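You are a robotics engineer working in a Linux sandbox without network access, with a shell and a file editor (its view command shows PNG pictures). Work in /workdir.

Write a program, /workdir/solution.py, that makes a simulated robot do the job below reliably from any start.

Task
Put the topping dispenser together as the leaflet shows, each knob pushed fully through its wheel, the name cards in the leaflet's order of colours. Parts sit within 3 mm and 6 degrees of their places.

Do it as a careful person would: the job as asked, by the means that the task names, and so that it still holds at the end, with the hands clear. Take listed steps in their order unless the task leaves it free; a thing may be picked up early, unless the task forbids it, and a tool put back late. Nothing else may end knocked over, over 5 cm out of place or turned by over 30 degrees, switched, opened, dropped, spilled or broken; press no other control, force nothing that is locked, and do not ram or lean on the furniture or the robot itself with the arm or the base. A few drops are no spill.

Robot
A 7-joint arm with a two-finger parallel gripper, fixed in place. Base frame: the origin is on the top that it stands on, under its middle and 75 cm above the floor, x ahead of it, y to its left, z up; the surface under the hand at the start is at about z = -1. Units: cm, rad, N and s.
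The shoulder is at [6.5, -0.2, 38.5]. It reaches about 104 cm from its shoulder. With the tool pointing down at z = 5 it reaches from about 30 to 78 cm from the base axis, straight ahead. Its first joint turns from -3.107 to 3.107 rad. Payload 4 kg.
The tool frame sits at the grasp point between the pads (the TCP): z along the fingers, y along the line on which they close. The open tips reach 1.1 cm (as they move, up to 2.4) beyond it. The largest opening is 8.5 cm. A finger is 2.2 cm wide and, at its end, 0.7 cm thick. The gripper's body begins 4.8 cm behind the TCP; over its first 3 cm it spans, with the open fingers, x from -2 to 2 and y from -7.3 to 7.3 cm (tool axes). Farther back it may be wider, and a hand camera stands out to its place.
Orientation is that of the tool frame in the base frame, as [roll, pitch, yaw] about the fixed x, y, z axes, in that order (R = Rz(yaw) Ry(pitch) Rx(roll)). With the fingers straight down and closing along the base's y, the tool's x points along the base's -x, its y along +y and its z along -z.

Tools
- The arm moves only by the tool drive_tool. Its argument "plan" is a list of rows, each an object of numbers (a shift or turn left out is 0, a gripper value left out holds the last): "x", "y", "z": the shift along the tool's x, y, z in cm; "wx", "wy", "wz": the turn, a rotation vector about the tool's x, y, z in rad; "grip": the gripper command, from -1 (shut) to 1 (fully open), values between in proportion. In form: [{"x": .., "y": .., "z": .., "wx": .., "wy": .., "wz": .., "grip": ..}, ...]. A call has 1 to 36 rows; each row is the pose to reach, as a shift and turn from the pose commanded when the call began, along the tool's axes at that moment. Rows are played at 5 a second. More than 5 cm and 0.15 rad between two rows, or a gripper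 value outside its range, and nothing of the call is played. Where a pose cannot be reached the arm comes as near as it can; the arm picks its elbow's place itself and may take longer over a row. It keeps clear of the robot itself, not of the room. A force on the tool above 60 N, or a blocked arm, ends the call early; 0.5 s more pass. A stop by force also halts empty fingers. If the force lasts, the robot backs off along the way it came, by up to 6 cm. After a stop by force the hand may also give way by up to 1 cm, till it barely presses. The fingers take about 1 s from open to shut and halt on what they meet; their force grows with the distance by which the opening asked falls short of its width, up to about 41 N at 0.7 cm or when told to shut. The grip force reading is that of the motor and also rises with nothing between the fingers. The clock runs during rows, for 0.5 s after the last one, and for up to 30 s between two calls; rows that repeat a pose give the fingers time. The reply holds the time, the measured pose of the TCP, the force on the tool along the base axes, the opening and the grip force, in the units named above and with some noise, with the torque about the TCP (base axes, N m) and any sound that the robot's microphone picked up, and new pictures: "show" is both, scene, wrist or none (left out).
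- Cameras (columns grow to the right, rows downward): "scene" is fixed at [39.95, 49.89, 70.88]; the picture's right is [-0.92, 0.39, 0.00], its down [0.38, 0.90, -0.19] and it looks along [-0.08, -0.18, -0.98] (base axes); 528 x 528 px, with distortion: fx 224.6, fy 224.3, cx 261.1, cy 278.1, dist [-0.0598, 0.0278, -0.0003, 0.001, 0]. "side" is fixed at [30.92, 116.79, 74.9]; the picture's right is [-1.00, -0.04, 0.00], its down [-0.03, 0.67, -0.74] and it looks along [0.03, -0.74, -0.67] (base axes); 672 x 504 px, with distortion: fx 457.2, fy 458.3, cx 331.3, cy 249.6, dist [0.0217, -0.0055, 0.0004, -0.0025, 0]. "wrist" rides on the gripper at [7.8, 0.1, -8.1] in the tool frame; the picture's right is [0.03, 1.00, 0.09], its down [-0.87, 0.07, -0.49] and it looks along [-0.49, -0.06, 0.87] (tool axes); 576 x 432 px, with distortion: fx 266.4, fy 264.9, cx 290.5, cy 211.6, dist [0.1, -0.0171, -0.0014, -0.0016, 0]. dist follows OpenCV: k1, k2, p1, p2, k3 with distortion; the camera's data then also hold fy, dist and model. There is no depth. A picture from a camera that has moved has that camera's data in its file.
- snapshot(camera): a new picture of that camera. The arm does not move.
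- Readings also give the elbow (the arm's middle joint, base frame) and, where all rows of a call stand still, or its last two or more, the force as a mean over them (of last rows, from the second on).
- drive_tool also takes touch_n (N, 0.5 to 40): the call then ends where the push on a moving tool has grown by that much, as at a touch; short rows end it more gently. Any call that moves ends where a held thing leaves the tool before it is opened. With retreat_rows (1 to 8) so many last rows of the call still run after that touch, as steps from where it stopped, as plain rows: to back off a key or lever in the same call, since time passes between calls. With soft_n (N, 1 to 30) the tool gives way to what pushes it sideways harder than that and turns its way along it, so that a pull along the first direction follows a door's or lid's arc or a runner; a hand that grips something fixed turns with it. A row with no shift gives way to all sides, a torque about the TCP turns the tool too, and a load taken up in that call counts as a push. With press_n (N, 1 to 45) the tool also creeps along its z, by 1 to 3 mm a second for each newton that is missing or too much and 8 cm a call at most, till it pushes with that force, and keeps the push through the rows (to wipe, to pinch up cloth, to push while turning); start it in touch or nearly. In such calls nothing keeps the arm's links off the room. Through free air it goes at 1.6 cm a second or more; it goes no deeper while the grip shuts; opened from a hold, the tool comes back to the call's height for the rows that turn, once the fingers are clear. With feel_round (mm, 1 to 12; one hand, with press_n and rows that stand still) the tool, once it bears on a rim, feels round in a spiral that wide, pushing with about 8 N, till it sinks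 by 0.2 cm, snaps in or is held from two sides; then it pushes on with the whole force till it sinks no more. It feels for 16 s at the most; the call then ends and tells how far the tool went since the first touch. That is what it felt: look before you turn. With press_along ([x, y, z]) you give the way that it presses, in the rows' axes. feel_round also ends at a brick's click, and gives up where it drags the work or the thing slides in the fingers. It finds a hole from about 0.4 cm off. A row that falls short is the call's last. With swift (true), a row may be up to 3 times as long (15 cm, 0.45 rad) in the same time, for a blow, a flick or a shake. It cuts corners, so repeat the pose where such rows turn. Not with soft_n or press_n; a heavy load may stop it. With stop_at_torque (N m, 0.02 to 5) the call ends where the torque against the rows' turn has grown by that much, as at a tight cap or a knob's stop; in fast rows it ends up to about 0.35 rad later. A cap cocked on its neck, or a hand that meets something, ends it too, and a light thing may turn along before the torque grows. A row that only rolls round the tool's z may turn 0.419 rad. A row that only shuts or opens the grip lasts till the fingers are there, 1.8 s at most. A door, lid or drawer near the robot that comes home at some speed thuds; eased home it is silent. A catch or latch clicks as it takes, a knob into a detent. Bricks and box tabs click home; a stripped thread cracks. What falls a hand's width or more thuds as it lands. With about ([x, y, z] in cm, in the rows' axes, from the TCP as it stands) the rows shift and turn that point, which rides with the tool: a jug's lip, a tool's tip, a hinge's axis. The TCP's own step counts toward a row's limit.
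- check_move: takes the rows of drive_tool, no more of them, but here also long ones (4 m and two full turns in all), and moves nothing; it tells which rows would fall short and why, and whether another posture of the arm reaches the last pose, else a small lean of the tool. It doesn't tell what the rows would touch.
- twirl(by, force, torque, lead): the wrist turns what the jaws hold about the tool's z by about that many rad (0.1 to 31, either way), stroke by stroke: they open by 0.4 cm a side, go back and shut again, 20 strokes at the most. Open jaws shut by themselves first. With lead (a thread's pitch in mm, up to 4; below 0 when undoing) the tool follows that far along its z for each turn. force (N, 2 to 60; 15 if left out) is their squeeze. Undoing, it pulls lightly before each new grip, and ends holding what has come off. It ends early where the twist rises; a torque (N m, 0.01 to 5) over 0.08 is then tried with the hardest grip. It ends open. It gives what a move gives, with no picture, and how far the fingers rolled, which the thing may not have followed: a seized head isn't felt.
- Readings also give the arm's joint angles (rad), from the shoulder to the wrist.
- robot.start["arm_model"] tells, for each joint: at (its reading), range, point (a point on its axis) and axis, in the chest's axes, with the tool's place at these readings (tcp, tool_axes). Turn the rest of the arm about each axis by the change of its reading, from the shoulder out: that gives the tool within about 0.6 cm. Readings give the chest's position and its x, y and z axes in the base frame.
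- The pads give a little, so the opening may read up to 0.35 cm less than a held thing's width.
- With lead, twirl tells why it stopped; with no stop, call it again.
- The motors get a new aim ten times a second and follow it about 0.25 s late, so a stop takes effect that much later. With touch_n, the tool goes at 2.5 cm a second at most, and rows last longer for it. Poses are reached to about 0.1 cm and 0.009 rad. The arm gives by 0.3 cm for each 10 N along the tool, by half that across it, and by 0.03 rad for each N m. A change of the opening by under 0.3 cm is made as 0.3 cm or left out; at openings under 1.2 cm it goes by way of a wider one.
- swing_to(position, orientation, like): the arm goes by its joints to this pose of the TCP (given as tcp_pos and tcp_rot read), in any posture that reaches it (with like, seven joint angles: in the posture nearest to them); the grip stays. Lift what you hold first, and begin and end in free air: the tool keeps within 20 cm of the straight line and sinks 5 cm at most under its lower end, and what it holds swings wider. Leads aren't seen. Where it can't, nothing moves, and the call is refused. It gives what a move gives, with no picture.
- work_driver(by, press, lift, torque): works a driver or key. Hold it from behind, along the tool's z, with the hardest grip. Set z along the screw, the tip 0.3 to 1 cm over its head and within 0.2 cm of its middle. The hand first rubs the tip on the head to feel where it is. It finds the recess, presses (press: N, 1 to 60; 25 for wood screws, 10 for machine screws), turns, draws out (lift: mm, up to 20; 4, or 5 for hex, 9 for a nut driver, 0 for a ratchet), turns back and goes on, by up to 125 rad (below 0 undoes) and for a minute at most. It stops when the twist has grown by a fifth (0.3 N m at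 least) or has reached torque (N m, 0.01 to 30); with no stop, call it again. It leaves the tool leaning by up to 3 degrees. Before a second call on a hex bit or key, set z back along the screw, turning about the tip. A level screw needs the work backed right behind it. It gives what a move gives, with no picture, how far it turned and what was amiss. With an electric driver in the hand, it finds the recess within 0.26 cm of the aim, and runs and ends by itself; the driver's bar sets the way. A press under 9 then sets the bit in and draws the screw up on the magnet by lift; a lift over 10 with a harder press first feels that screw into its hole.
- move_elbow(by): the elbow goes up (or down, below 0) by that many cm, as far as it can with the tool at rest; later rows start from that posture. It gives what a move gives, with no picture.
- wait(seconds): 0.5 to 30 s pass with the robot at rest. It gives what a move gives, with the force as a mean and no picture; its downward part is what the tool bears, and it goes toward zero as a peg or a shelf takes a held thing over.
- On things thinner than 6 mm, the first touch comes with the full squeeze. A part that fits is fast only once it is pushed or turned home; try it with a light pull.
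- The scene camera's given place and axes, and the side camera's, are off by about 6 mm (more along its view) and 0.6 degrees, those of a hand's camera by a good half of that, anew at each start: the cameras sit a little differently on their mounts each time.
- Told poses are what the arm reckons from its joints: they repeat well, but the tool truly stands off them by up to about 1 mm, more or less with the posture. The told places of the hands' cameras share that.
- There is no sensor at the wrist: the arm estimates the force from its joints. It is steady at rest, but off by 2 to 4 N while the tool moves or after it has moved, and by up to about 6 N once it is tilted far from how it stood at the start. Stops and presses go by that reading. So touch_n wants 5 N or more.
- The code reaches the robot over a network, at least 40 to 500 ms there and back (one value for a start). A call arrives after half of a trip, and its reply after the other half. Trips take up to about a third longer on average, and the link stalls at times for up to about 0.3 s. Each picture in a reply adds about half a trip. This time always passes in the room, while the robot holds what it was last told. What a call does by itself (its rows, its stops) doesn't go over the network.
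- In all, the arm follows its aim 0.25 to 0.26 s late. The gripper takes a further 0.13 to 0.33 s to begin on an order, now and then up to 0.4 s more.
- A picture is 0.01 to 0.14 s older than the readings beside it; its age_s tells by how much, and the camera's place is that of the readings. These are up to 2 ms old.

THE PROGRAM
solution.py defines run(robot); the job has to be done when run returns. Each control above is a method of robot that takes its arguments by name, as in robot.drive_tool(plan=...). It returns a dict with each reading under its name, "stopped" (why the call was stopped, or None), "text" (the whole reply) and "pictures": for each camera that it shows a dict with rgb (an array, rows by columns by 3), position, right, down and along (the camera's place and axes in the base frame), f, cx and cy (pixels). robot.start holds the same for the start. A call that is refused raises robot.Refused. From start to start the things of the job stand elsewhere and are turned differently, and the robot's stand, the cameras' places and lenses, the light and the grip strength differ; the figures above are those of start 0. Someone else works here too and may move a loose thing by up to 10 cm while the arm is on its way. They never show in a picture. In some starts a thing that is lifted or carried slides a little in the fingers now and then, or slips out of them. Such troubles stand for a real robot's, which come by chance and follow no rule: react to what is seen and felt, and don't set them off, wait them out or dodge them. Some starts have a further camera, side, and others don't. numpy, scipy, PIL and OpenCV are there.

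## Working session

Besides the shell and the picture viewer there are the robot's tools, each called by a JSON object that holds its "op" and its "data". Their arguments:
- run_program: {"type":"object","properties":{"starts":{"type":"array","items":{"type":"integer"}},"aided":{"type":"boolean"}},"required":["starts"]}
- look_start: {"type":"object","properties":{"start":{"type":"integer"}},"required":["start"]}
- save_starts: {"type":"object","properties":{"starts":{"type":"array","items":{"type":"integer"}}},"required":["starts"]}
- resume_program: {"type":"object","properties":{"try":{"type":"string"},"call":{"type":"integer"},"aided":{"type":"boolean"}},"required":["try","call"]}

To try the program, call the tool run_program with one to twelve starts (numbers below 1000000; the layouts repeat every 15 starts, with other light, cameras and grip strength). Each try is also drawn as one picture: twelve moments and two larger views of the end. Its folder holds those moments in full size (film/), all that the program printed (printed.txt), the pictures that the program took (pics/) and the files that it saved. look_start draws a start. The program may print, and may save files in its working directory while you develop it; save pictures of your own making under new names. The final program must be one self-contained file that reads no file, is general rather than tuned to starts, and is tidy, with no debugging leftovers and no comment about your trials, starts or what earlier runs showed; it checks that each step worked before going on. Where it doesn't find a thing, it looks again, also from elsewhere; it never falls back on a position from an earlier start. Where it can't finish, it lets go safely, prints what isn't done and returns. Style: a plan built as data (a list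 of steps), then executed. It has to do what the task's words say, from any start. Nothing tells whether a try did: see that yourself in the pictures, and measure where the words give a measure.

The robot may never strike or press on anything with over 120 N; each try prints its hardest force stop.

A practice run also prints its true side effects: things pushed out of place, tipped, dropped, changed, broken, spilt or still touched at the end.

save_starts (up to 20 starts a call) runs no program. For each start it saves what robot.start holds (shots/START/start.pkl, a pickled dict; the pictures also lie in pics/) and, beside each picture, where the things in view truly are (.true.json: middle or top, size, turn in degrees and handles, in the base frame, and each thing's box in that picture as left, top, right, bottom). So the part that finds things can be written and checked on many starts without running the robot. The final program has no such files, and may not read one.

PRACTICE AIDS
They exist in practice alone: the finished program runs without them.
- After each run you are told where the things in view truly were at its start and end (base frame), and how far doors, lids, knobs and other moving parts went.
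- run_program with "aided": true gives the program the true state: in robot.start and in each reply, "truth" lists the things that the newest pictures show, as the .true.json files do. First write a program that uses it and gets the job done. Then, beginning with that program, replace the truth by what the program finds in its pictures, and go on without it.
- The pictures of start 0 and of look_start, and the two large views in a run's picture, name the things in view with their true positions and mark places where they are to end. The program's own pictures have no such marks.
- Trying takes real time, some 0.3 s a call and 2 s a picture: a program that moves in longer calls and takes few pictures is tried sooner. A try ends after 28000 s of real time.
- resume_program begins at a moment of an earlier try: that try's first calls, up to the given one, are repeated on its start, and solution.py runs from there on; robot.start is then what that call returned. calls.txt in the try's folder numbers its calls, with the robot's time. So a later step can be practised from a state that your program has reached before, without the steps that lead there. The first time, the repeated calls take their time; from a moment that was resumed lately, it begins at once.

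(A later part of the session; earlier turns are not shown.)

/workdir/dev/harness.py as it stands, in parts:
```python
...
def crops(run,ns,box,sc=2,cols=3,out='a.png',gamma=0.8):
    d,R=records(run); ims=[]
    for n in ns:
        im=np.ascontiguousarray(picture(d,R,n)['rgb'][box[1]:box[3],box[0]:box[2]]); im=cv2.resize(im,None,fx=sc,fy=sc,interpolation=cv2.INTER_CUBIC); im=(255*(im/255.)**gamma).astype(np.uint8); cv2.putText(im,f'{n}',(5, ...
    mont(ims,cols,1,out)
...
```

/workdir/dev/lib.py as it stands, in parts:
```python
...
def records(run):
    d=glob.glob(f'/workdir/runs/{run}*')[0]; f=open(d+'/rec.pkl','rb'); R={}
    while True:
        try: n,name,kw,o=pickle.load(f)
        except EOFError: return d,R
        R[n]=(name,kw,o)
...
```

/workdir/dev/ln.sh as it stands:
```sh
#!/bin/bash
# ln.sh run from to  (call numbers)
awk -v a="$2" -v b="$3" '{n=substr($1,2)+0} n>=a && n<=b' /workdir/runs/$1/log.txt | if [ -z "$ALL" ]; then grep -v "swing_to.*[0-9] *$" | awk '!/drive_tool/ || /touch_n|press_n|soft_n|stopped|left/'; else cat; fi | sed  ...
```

View /workdir/v/a.png

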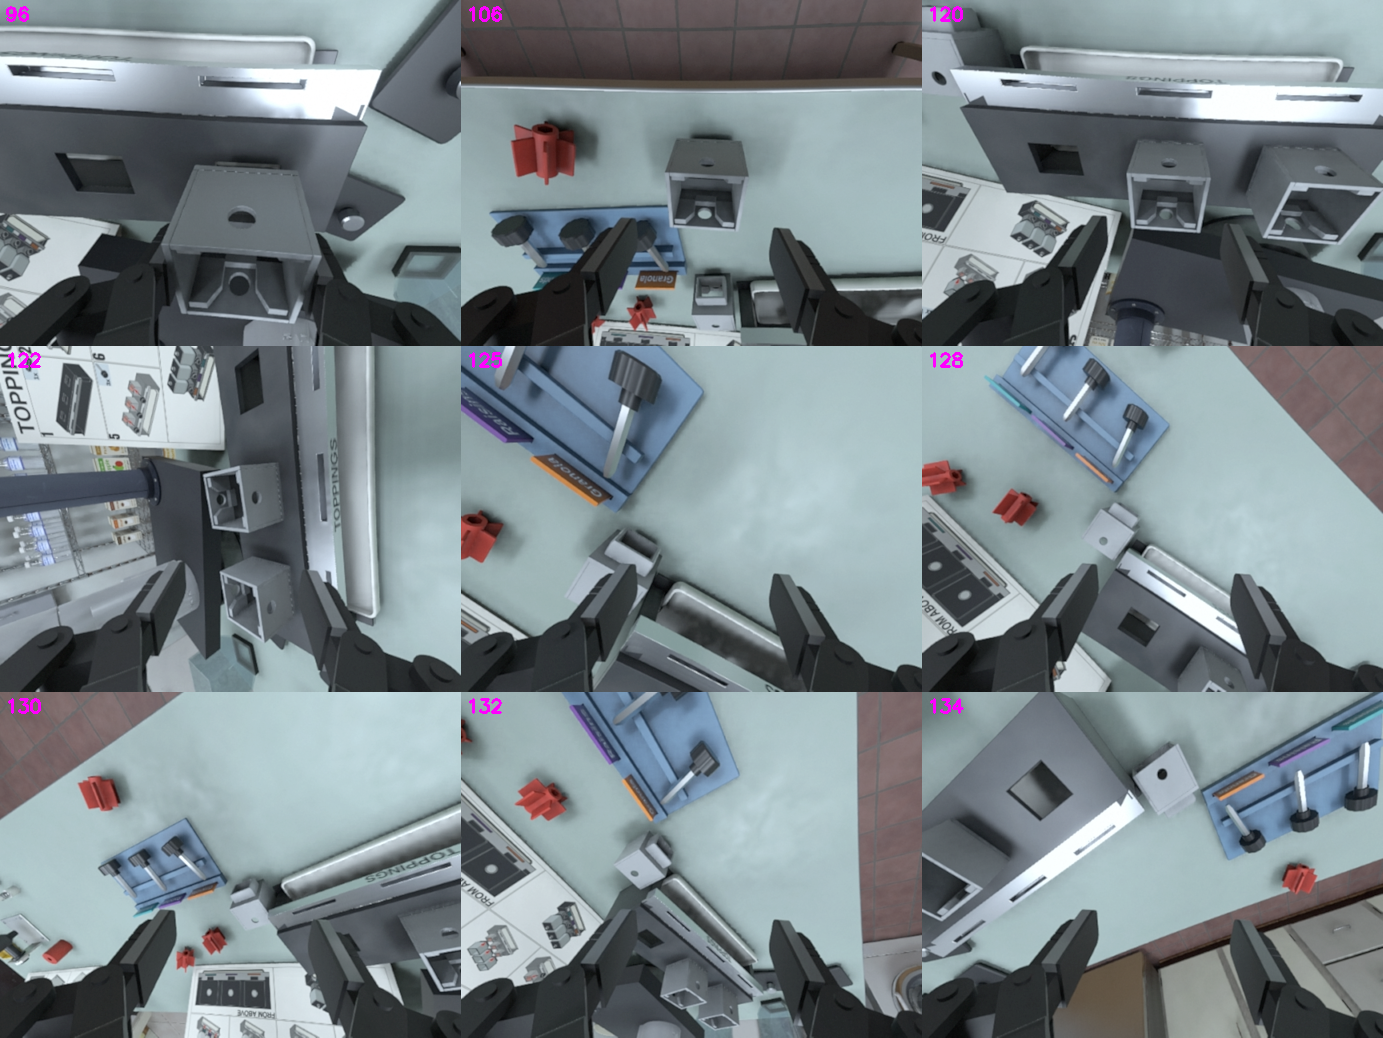

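```bash
cd /workdir; ALL=1 W=170 dev/ln.sh 032_start44 54 80 | grep -v "stand"; ALL=1 W=150 dev/ln.sh 032_start44 262 266; W=150 dev/ln.sh 032_start44 521 560 | grep -v " stand\|settle" ; cd dev; python -c "
from harness import *
d,R=records('032_start44'); ns=[n for n in range(56,80) if R[n][0]=='snapshot']; print(ns); m=[n for n in range(526,546) if R[n][0]=='snapshot']; print(m)
print(R[266][2]['text'])
crops('032_start44',ns[1:4]+[258,269,273]+m[-4:-1],(0,0,576,432),sc=0.8,cols=3)
"
```

```text
[54 5 [45. 19.57 5.23] F [0.1, 0.7, -1.2] w 0.27 23.2 
[55 held 0.76 -0.01 0.06 0 / 0.3 0.6 0.1
[56 2 [44.93 19.52 13.06] F [-2.2, 0.2, -0.4] w 0.27 23.3 
[57 swing_to 0 [41.83 25.74 13.03] F [-0.3, 0.2, -2.7] w 0.27 23.0 
[59 5 [41.8 25.68 3.4 ] F [-2.8, 1.8, -0.8] w 0.27 23.7 
[60 held 0.68 0.01 0.03 0 / 0.4 -0.6 -0.1
[61 3 t9 [39.51 25.11 3.42] F [-2.3, 1.2, 0.1] w 0.27 23.1 
[62 held 0.75 0.01 0.01 0 / 0.4 -0.6 -0.0
[62 insert tilt 1 [33.49 23.52 3.44]
[63 2 [39.4 25.11 3.41] F [-2.0, 1.3, 0.1] w 0.27 23.8 
[64 31 t8 [38.85 25.01 3.52] F [0.9, 0.0, -0.2] w 0.32 23.4 stopped in row 8: TOUCH
[65 4 [39.37 25.09 3.36] F [-2.1, -0.1, -0.7] w 0.32 23.3 
[66 held 0.75 0 0.01 0 / 0.4 -0.1 -0.0
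[67 2 [39.49 25.06 3.47] F [-1.7, -0.4, -0.7] w 0.32 23.7 
[68 31 t8 [33.56 23.57 3.53] F [-0.3, -0.4, -2.2] w 0.32 22.9 
[68 inserted crumb catcher (middle) probes 2 [ 0.03 -0.08 0.09]
[69 2 [33.58 23.56 3.53] F [-0.1, -0.2, -1.0] w 1.28 0.1 
[70 5 [33.66 23.66 10.51] F [-1.0, -0.4, 1.1] w 1.28 0 
[71 2 [33.67 23.66 10.5 ] F [-1.0, -0.4, 1.2] w 0 21.9 
[72 1 [33.73 23.71 13.06] F [-1.1, 0.5, 1.2] w 0 22.7 
[73 swing_to 0 [36.33 24.26 12.94] F [-1.9, -0.6, 0.6] w 0 23.0 
[74 4 [36.36 24.25 5.59] F [-0.8, -0.2, 0.6] w 0 22.5 
[76 1 t9 [35.89 24.14 2.68] F [-2.8, -0.3, 2.1] w 0 22.7 
[77 23 t9 [30.52 22.68 2.67] F [0.1, 1.6, 0.6] w 0 18.0 
[78 4 [32.3 23.16 7.62] F [-1.0, 1.5, 1.0] w 0 22.8 
[80 2 [32.25 23.16 13.01] F [-1.1, 0.3, 0.9] w 0 22.7 
[262 24 [29.35 22.24 15.01] F [5.0, 1.8, 3.0] w 1.91 22.1 
[262 push -3.60 0.30 [ 0. -5. 3.]
[263 24 [29.13 22.23 15.02] F [7.7, 3.3, 5.5] w 1.91 21.8 
[263 push -3.42 0.61 [ 1. -8. 6.]
[264 24 [28.94 22.2 14.89] F [10.8, 1.1, 4.1] w 1.91 22.7 
[264 push -3.24 0.68 [ -2. -11. 4.]
[265 24 [28.7 22.13 14.83] F [9.5, 1.5, 4.1] w 1.91 22.3 
[265 push -2.99 0.59 [ -1. -10. 4.]
[266 24 [27.81 22.75 14.51] F [-1.8, -1.9, 0.6] w 0.23 0.1 stopped in row 15: the held thing left the tool; the commanded pose is now the measured one
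[266 TROUBLE in advance it slipped out of the fingers
[266 look_again [27.8 22.8 14.5]
[521 TROUBLE in advance no grasp brings it there
[521 look_again [31.9 -2.6 24. ]
[529 STEP 20 teal card (right) 12:00:12
[529 take teal card [25.1 65.3 0.2] tilt 0 w 5.6
[535 3 t9 [25.08 65.22 4.19] F [-2.3, 1.9, 0.3] w 6.45 0.1 
[538 held 0.47 -0.24 0.01 -0.21 / 0 4.8 -0.0
[541 held 0.35 0.16 0.01 0.40 / 0 -5.6 0.0
[542 3 t9 [24.59 31.94 12.3 ] F [1.0, 0.2, 0.2] w 5.61 18.0 
[543 TROUBLE in see_held it can't be made out between the fingers
[543 lay_down [ 48.6 -19.5 -0.3]
[548 held 0.4 0.20 0.01 0.38 / 0 -6.0 -0.0
[549 8 t8 [ 48.75 -19.39 4.32] F [-1.8, 1.0, 0.5] w 5.61 18.2 
[551 look_again [24.6 31.9 12.3]
[58, 60, 62, 66, 75, 79]
[527, 529, 534, 538, 541, 543]
time: 662.6
tcp_pos: [27.81, 22.75, 14.51]
tcp_rot: [-3.128, 0.349, 1.829]
force: [-1.8, -1.9, 0.6]
moment: [0.19, -0.28, 0.13]
gripper_width: 0.23
grip_force: 0.1
joint angles: [0.833, 0.67, -0.283, 2.058, 0.572, 0.801, 0.267]
elbow: [23.9, 18.8, 71.61]
joints allow a turn about the tool's z of: [5.061, -3.491]
chest position: [0.01, -0.0, 38.47]
chest axes: [[1.0, 0.0001, 0.0], [-0.0001, 1.0, 0.0], [0.0, 0.0, 1.0]]
stopped in row 15: the held thing left the tool; the commanded pose is now the measured one
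```

```bash
cd /workdir; ls; wc -l src/*.py; cat src/a_base.py src/b_shape.py src/c_parts.py
```

```text
dev
pics
runs
shots
solution.py
src
start0
v
  104 src/a_base.py
  109 src/b_shape.py
  118 src/c_parts.py
  309 src/d_view.py
  152 src/e_arm.py
  143 src/f_kinds.py
  209 src/g_bench.py
  126 src/h_hand.py
  160 src/i_survey.py
  130 src/j_choice.py
  366 src/k_job.py
   75 src/l_run.py
 2001 total
import contextlib
import copy
import functools
import itertools
import math
from dataclasses import dataclass, field

import cv2
import numpy as np
from scipy.spatial import ConvexHull
from scipy.spatial.distance import cdist
from scipy.spatial.transform import Rotation

# ----------------------------------------------------------------------------------------------
# Rigid transforms (4 x 4, cm)
# ----------------------------------------------------------------------------------------------

X, Y, Z = np.eye(3)
DEG = math.pi / 180


def rotation(vector):
    return cv2.Rodrigues(np.array(vector, float))[0]


def rotation_vector(matrix):
    return Rotation.from_matrix(matrix).as_rotvec()


def frame(position=(0, 0, 0), axes=None):
    pose = np.eye(4)
    pose[:3, 3] = position
    if axes is not None:
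        pose[:3, :3] = axes
    return pose


def shift(x=0.0, y=0.0, z=0.0):
    return frame((x, y, z))


def turn(axis, angle):
    return frame(axes=rotation(np.asarray(axis) * angle))


def inverse(pose):
    return frame(-pose[:3, :3].T @ pose[:3, 3], pose[:3, :3].T)


def apply(pose, points):
    return np.asarray(points, float) @ pose[:3, :3].T + pose[:3, 3]


def nudged(pose, step):
    """The pose after a small shift and turn along its own axes."""
    return pose @ frame(step[:3], rotation(step[3:]))


def difference(pose, other):
    """The shift and turn, along the axes of pose, that lead to other."""
    between = inverse(pose) @ other
    return np.r_[between[:3, 3], rotation_vector(between[:3, :3])]


def adjoint(pose):
    """Maps a small shift and turn along a pose's own axes to the same motion along its parent's."""
    axes = pose[:3, :3]
    return np.block([[axes, np.cross(pose[:3, 3], axes.T).T], [np.zeros((3, 3)), axes]])


def apart(pose, other):
    step = difference(pose, other)
    return np.linalg.norm(step[:3]), np.linalg.norm(step[3:])


def moved(pose, offset):
    return frame(pose[:3, 3] + offset, pose[:3, :3])


def heading(pose):
    return math.atan2(pose[1, 0], pose[0, 0])


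def wrapped(angle, period=2 * math.pi):
    return (angle + period / 2) % period - period / 2


def tilt(tool):
    """The angle between the fingers and straight down."""
    return math.acos(np.clip(-tool[2, 2], -1, 1))


def turns(axis, count):
    return [turn(axis, 2 * math.pi * k / count) for k in range(count)]


def unit(vector):
    return vector / np.maximum(np.linalg.norm(vector, axis=-1, keepdims=True), 1e-12)


def orthonormal(axes):
    left, _, right = np.linalg.svd(axes)
    return left @ right


# ----------------------------------------------------------------------------------------------
# Shapes: unions of convex pieces, each with its rough colour
# ----------------------------------------------------------------------------------------------

NOTHING, MATT, SHINY, CLEAR, VAGUE = range(5)


class Piece:
    """The convex hull of some corners. A clear piece tints what is behind it; a vague one only hides it."""

    def __init__(self, corners, colour=(0, 0, 0), finish=MATT):
        self.corners, self.colour, self.finish = np.array(corners, float), np.array(colour, float), finish
        planes = ConvexHull(self.corners).equations
        self.planes = planes[np.unique(planes.round(4) + 0.0, axis=0, return_index=True)[1]]

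    def edges(self):
        on_face = np.abs(self.corners @ self.planes[:, :3].T + self.planes[:, 3]) < 1e-4
        shared = on_face.astype(int) @ on_face.T
        return [(self.corners[i], self.corners[j]) for i, j in zip(*np.nonzero(np.triu(shared, 1) >= 2))]

    def placed(self, pose):
        return Piece(apply(pose, self.corners), self.colour, self.finish)


def span(extent):
    return (-extent, extent) if np.isscalar(extent) else extent


def box(x, y, z, *look, **kind):
    return Piece(list(itertools.product(span(x), span(y), span(z))), *look, **kind)


def loft(axis, sections, *look, **kind):
    """The hull of outlines that lie across the axis with that index, given as (outline, place) pairs."""
    return Piece([np.insert(np.array(point, float), axis, place) for outline, place in sections for point in outline],
                 *look, **kind)


def prism(outline, axis, extent, *look, **kind):
    return loft(axis, [(outline, end) for end in span(extent)], *look, **kind)


def polygon(radius, sides):
    angles = np.arange(sides) * 2 * math.pi / sides
    return radius * np.c_[np.cos(angles), np.sin(angles)]


def rounded(half_x, half_y, radius):
    return [(arc + (half_x - radius, half_y - radius)) * signs
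            for signs in itertools.product((1, -1), (1, -1)) for arc in polygon(radius, 8)[:3]]


def turned(pieces, axis, count):
    return [piece.placed(pose) for pose in turns(axis, count) for piece in pieces]


def mirrored(pieces, *axes):
    for axis in axes:
        pieces = pieces + [piece.placed(frame(axes=np.eye(3) - 2 * np.outer(axis, axis))) for piece in pieces]
    return pieces


class Shape:
    """Pieces, with points along their edges. Faces that look inwards get the share gloom of the light."""

    def __init__(self, pieces, spacing=1.0, gloom=1.0):
        self.pieces, self.gloom = pieces, gloom
        self.corners = np.vstack([piece.corners for piece in pieces])
        self.low, self.high = self.corners.min(0), self.corners.max(0)
        self.middle, self.radius = (self.low + self.high) / 2, np.linalg.norm(self.high - self.low) / 2
        self.planes = np.vstack([piece.planes for piece in pieces]).astype(np.float32)
        self.first = np.cumsum([0] + [len(piece.planes) for piece in pieces[:-1]])
        self.colours = np.array([piece.colour for piece in pieces])
        self.finishes = np.array([piece.finish for piece in pieces])
        points, tangents = [np.zeros((0, 3))], [np.zeros((0, 3))]
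        for a, b in (edge for piece in pieces if piece.finish != VAGUE for edge in piece.edges()):
            count = int(np.linalg.norm(b - a) / spacing + 0.75)
            points.append(a + np.outer((np.arange(count) + 0.5) / max(count, 1), b - a))
            tangents.append(np.tile(unit(b - a), (count, 1)))
        points = np.vstack(points)
        keep = self.distance(points) > -0.02
        self.points, self.tangents = points[keep], np.vstack(tangents)[keep]
        self.skin = np.vstack([self.points, self.corners])

    def distance(self, points):
        """A lower bound of each point's distance from the shape, below 0 inside it."""
        heights = self.planes[:, :3] @ points.astype(np.float32).T + self.planes[:, 3:]
        return np.maximum.reduceat(heights, self.first).min(0)

    def gap(self, other, pose, most):
        """The room between this shape and another at a pose in its frame, up to most."""
        for shape, points in ((self, apply(pose, other.skin)), (other, apply(inverse(pose), self.skin))):
            near = ((points > shape.low - most) & (points < shape.high + most)).all(1)
            most = shape.distance(points[near]).min(initial=most)
        return most

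    def cast(self, origin, rays):
        """For each ray the range of its first solid hit, the piece and plane there, and that of a clear hit."""
        rate = self.planes[:, :3] @ rays.astype(np.float32).T + np.float32(1e-9)
        reach = -(self.planes[:, :3] @ origin + self.planes[:, 3]).astype(np.float32)[:, None] / rate
        entries = np.where(rate < 0, reach, -np.inf)
        enter = np.maximum.reduceat(entries, self.first)
        leave = np.minimum.reduceat(np.where(rate > 0, reach, np.inf), self.first)
        ranges = np.where((enter < leave) & (enter > 0), enter, np.inf)
        veil = ranges[self.finishes == CLEAR].min(0, initial=np.inf)
        ranges[self.finishes == CLEAR] = np.inf
        nearest = ranges.min(0)
        return nearest, ranges.argmin(0), self.planes[(entries == nearest).argmax(0)], veil

# ----------------------------------------------------------------------------------------------
# The things of the job. Each stands on z = 0 of its own frame, or has its axis along y.
# In the stand's frame the origin is under the middle hole and the front is towards -y.
# ----------------------------------------------------------------------------------------------

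TABLE, TINT = np.array([0.66, 0.78, 0.68]), np.array([0.38, 0.49, 0.48])
BLACK, DARK, GREY = (0.07, 0.07, 0.07), (0.29, 0.29, 0.31), (0.73, 0.76, 0.75)
STEEL, WHITE, GLASS = (0.82, 0.82, 0.85), (0.9, 0.89, 0.88), (0.56, 0.65, 0.7)
RED, BLUE = (0.75, 0.2, 0.15), (0.42, 0.57, 0.75)
CARD_COLOURS = {"orange": (0.9, 0.55, 0.25), "purple": (0.6, 0.3, 0.75), "teal": (0.25, 0.65, 0.65)}

PITCH, STAND_FLOOR, STAND_TOP, RAIL_TOP, SLOT_Y = 10.5, 0.55, 8.6, 7.78, -6.39
CHUTE_TOP, SPIGOT, AXLE_HEIGHT = 6.6, 1.6, 5.1
HOPPER_TOP, COLLAR_DEPTH, LIP = 11.5, 0.7, 0.8
KNOB_TIP, KNOB_SHOULDER, KNOB_HEAD = 4.35, -1.35, -3.38
LEAFLET_PAGE = shift(z=0.48) @ turn(X, 60 * DEG)
LEAFLET_STRIPS = [(4.9, 2.05, 0), (10.5, 2.05, 0), (16.2, 2.05, 0)]


def stand_shape():
    def strip(y, z, half_gap, *look):
        return mirrored([box((PITCH + half_gap, 17), y, z, *look), box((half_gap, PITCH - half_gap), y, z, *look)], X)

    top, rail, slot, inside = (7.76, STAND_TOP), (6.3, RAIL_TOP), (SLOT_Y - 0.26, SLOT_Y + 0.26), (STAND_FLOOR, 7.76)
    return Shape([box(17, (-7.12, 4.57), (0.08, STAND_FLOOR), BLACK), box(15.2, (3.2, 4.57), inside, DARK)]
                 + mirrored([box((15.2, 17), (-5.45, 4.57), inside, DARK)], X)
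                 + [box(17, (1.7, 4.57), top, DARK), box(17, (-4.49, -1.7), top, DARK)] + strip(1.7, top, 2.2, DARK)
                 + [box(17, (-7.12, slot[0]), rail, STEEL, SHINY), box(17, (slot[1], -4.49), rail, STEEL, SHINY),
                    box(17, slot, (6.3, 6.4), BLACK)] + strip(slot, rail, 2.88, STEEL, SHINY), 0.5)


def catcher_shape():
    sides = [box(14.2, (5.3, 5.6), (0, 1.6), WHITE), box((14.55, 14.85), 4.95, (0, 1.6), WHITE)]
    return Shape([prism(rounded(14.8, 5.55, 0.8), 2, (0, 0.25), WHITE)] + mirrored(sides[:1], Y)
                 + mirrored(sides[1:], X), 0.6)


def chute_shape():
    walls = (SPIGOT, CHUTE_TOP)
    cheek = prism([(2.42, 3), (2.42, 6.3), (1.5, 6.3), (0.86, 5.4), (0.86, 3)], 1, (2.0, 2.5), GREY)
    return Shape(mirrored([box((2.5, 2.8), 2.8, walls, GREY)], X) + mirrored([cheek], X, Y)
                 + mirrored([box(2.5, (2.5, 2.8), walls, GREY), box(0.86, (2.0, 2.5), (3, 4.24), GREY)], Y)
                 + [box(2.5, 2.5, (SPIGOT, 2), (0.28, 0.29, 0.28)), box(1.7, 1.2, (2, 2.01), BLACK),
                    box(2.1, 1.6, (0, SPIGOT), GREY)], 0.3, gloom=0.75)


def wheel_shape():
    return Shape([prism(polygon(0.84, 12), 1, 2.4, RED), prism(polygon(0.52, 6), 1, 2.41, BLACK)]
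                 + turned([box((0.7, 2.3), 1.85, 0.11, RED)], Y, 6), 0.3)


def knob_shape():
    shaft = [(polygon(0.5, 6), KNOB_SHOULDER), (polygon(0.5, 6), KNOB_TIP - 0.7), (polygon(0.23, 6), KNOB_TIP)]
    return Shape([prism(polygon(1.62, 24), 1, (-4.35, -2.4), (0.17, 0.17, 0.17)), loft(1, shaft, STEEL, SHINY),
                  prism(polygon(0.68, 12), 1, (-2.4, KNOB_SHOULDER), (0.17, 0.17, 0.17))], 0.2)


def hopper_shape():
    funnel = [([(-3.23, 3.23), (3.23, 3.23), (2.4, 2.4), (-2.4, 2.4)], 1.15),
              ([(-4.3, 4.3), (4.3, 4.3), (4, 4), (-4, 4)], 3.5)]
    return Shape(turned([loft(2, funnel, finish=CLEAR), box(4.0, (4.0, 4.3), (3.5, HOPPER_TOP - 0.03), finish=CLEAR),
                         box(3.9, (4.0, 4.3), (HOPPER_TOP - 0.02, HOPPER_TOP), GLASS),
                         box(3.23, (2.9, 3.23), (0, COLLAR_DEPTH), BLACK),
                         box(3.23, (2.4, 3.23), (COLLAR_DEPTH, 1.14), BLACK)], Z, 4), 0.4)


def lid_shape():
    lip = [(itertools.product(span(half), span(half)), z) for half, z in ((3.75, 0), (3.9, 0.35), (3.9, 0.87))]
    return Shape([prism(rounded(4.4, 4.4, 0.57), 2, (0.87, 1.25), (0.36, 0.36, 0.38), SHINY), loft(2, lip, DARK),
                  prism(polygon(0.75, 8), 2, (1.25, 1.9), DARK), prism(polygon(1.15, 12), 2, (1.9, 3.02), DARK),
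                  prism(polygon(1.03, 16), 2, (3.02, 3.44), STEEL, SHINY)], 0.3)


def card_shape(colour):
    return Shape([box(2.8, 0.2, (0, 3.4), colour)], 0.2)


def tray_shape():
    return Shape([box(11.5, (-12.2, -1), (0, 0.6), BLUE), box(11.5, 1, (0, 1.7), BLUE),
                  box(10.5, (-4.9, -4), (0.6, 1.8), BLUE)], 0.8)


def on_leaflet(pieces):
    return [piece.placed(LEAFLET_PAGE) for piece in pieces]


def leaflet_shape(x=20.7, y=(0, 30.2)):
    return Shape(on_leaflet([box(x, y, (-0.2, 0), WHITE, SHINY), box((1.3, 19.7), (3.1, 8), (0, 0.01), DARK)]), 0.8)


def tip_reach(opening):
    """How far the fingertips stand beyond the TCP."""
    return 1.1 + math.sqrt(32.66 - (opening / 2 - 0.62) ** 2) - math.sqrt(32.66 - (4.25 - 0.62) ** 2)


def fingers(opening):
    tip, half = tip_reach(opening), opening / 2
    pad = [(x * side, tip - z) for side in (-1, 1) for x, z in ((1.1, 3.75), (1.1, 0.45), (0.65, 0))]
    back = [(half + 0.65, tip - 0.4), (half + 1.35, tip - 1.1), (half + 1.35, tip - 4), (half + 0.65, tip - 4)]
    link = [(half - 0.1, tip - 3.8), (half + 1.4, tip - 3.8), (half + 3.1, tip - 4.6), (6.3 + half / 4.25, -7.5),
            (6.3 + half / 4.25, -9.5), (0.3, -9.5)]
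    return mirrored([prism(pad, 1, (half, half + 0.65), (0.2, 0.2, 0.2)), prism(back, 0, 1.1, finish=VAGUE),
                     prism(link, 0, 2, finish=VAGUE)], Y) + [box(2, 4, (-11, -4.8), finish=VAGUE)]


@functools.lru_cache(maxsize=None)
def finger_shape(opening):
    return Shape(fingers(opening), 0.25)


@functools.lru_cache(maxsize=None)
def hand_shape(opening):
    """The fingers, the gripper's body, its cameras and the wrist."""
    return Shape([Piece(piece.corners) for piece in fingers(opening)]
                 + [prism(polygon(4.0, 8), 2, (-16, -8.8)), prism(polygon(5.0, 8), 2, (-35, -16)),
                    box((3, 10.3), 1.8, (-12.5, -8.3)), box((3.5, 8), 4.6, (-17.5, -14.3)),
                    box((-5.6, -2.9), 2, (-12.6, -8.3))], 1.2)
```

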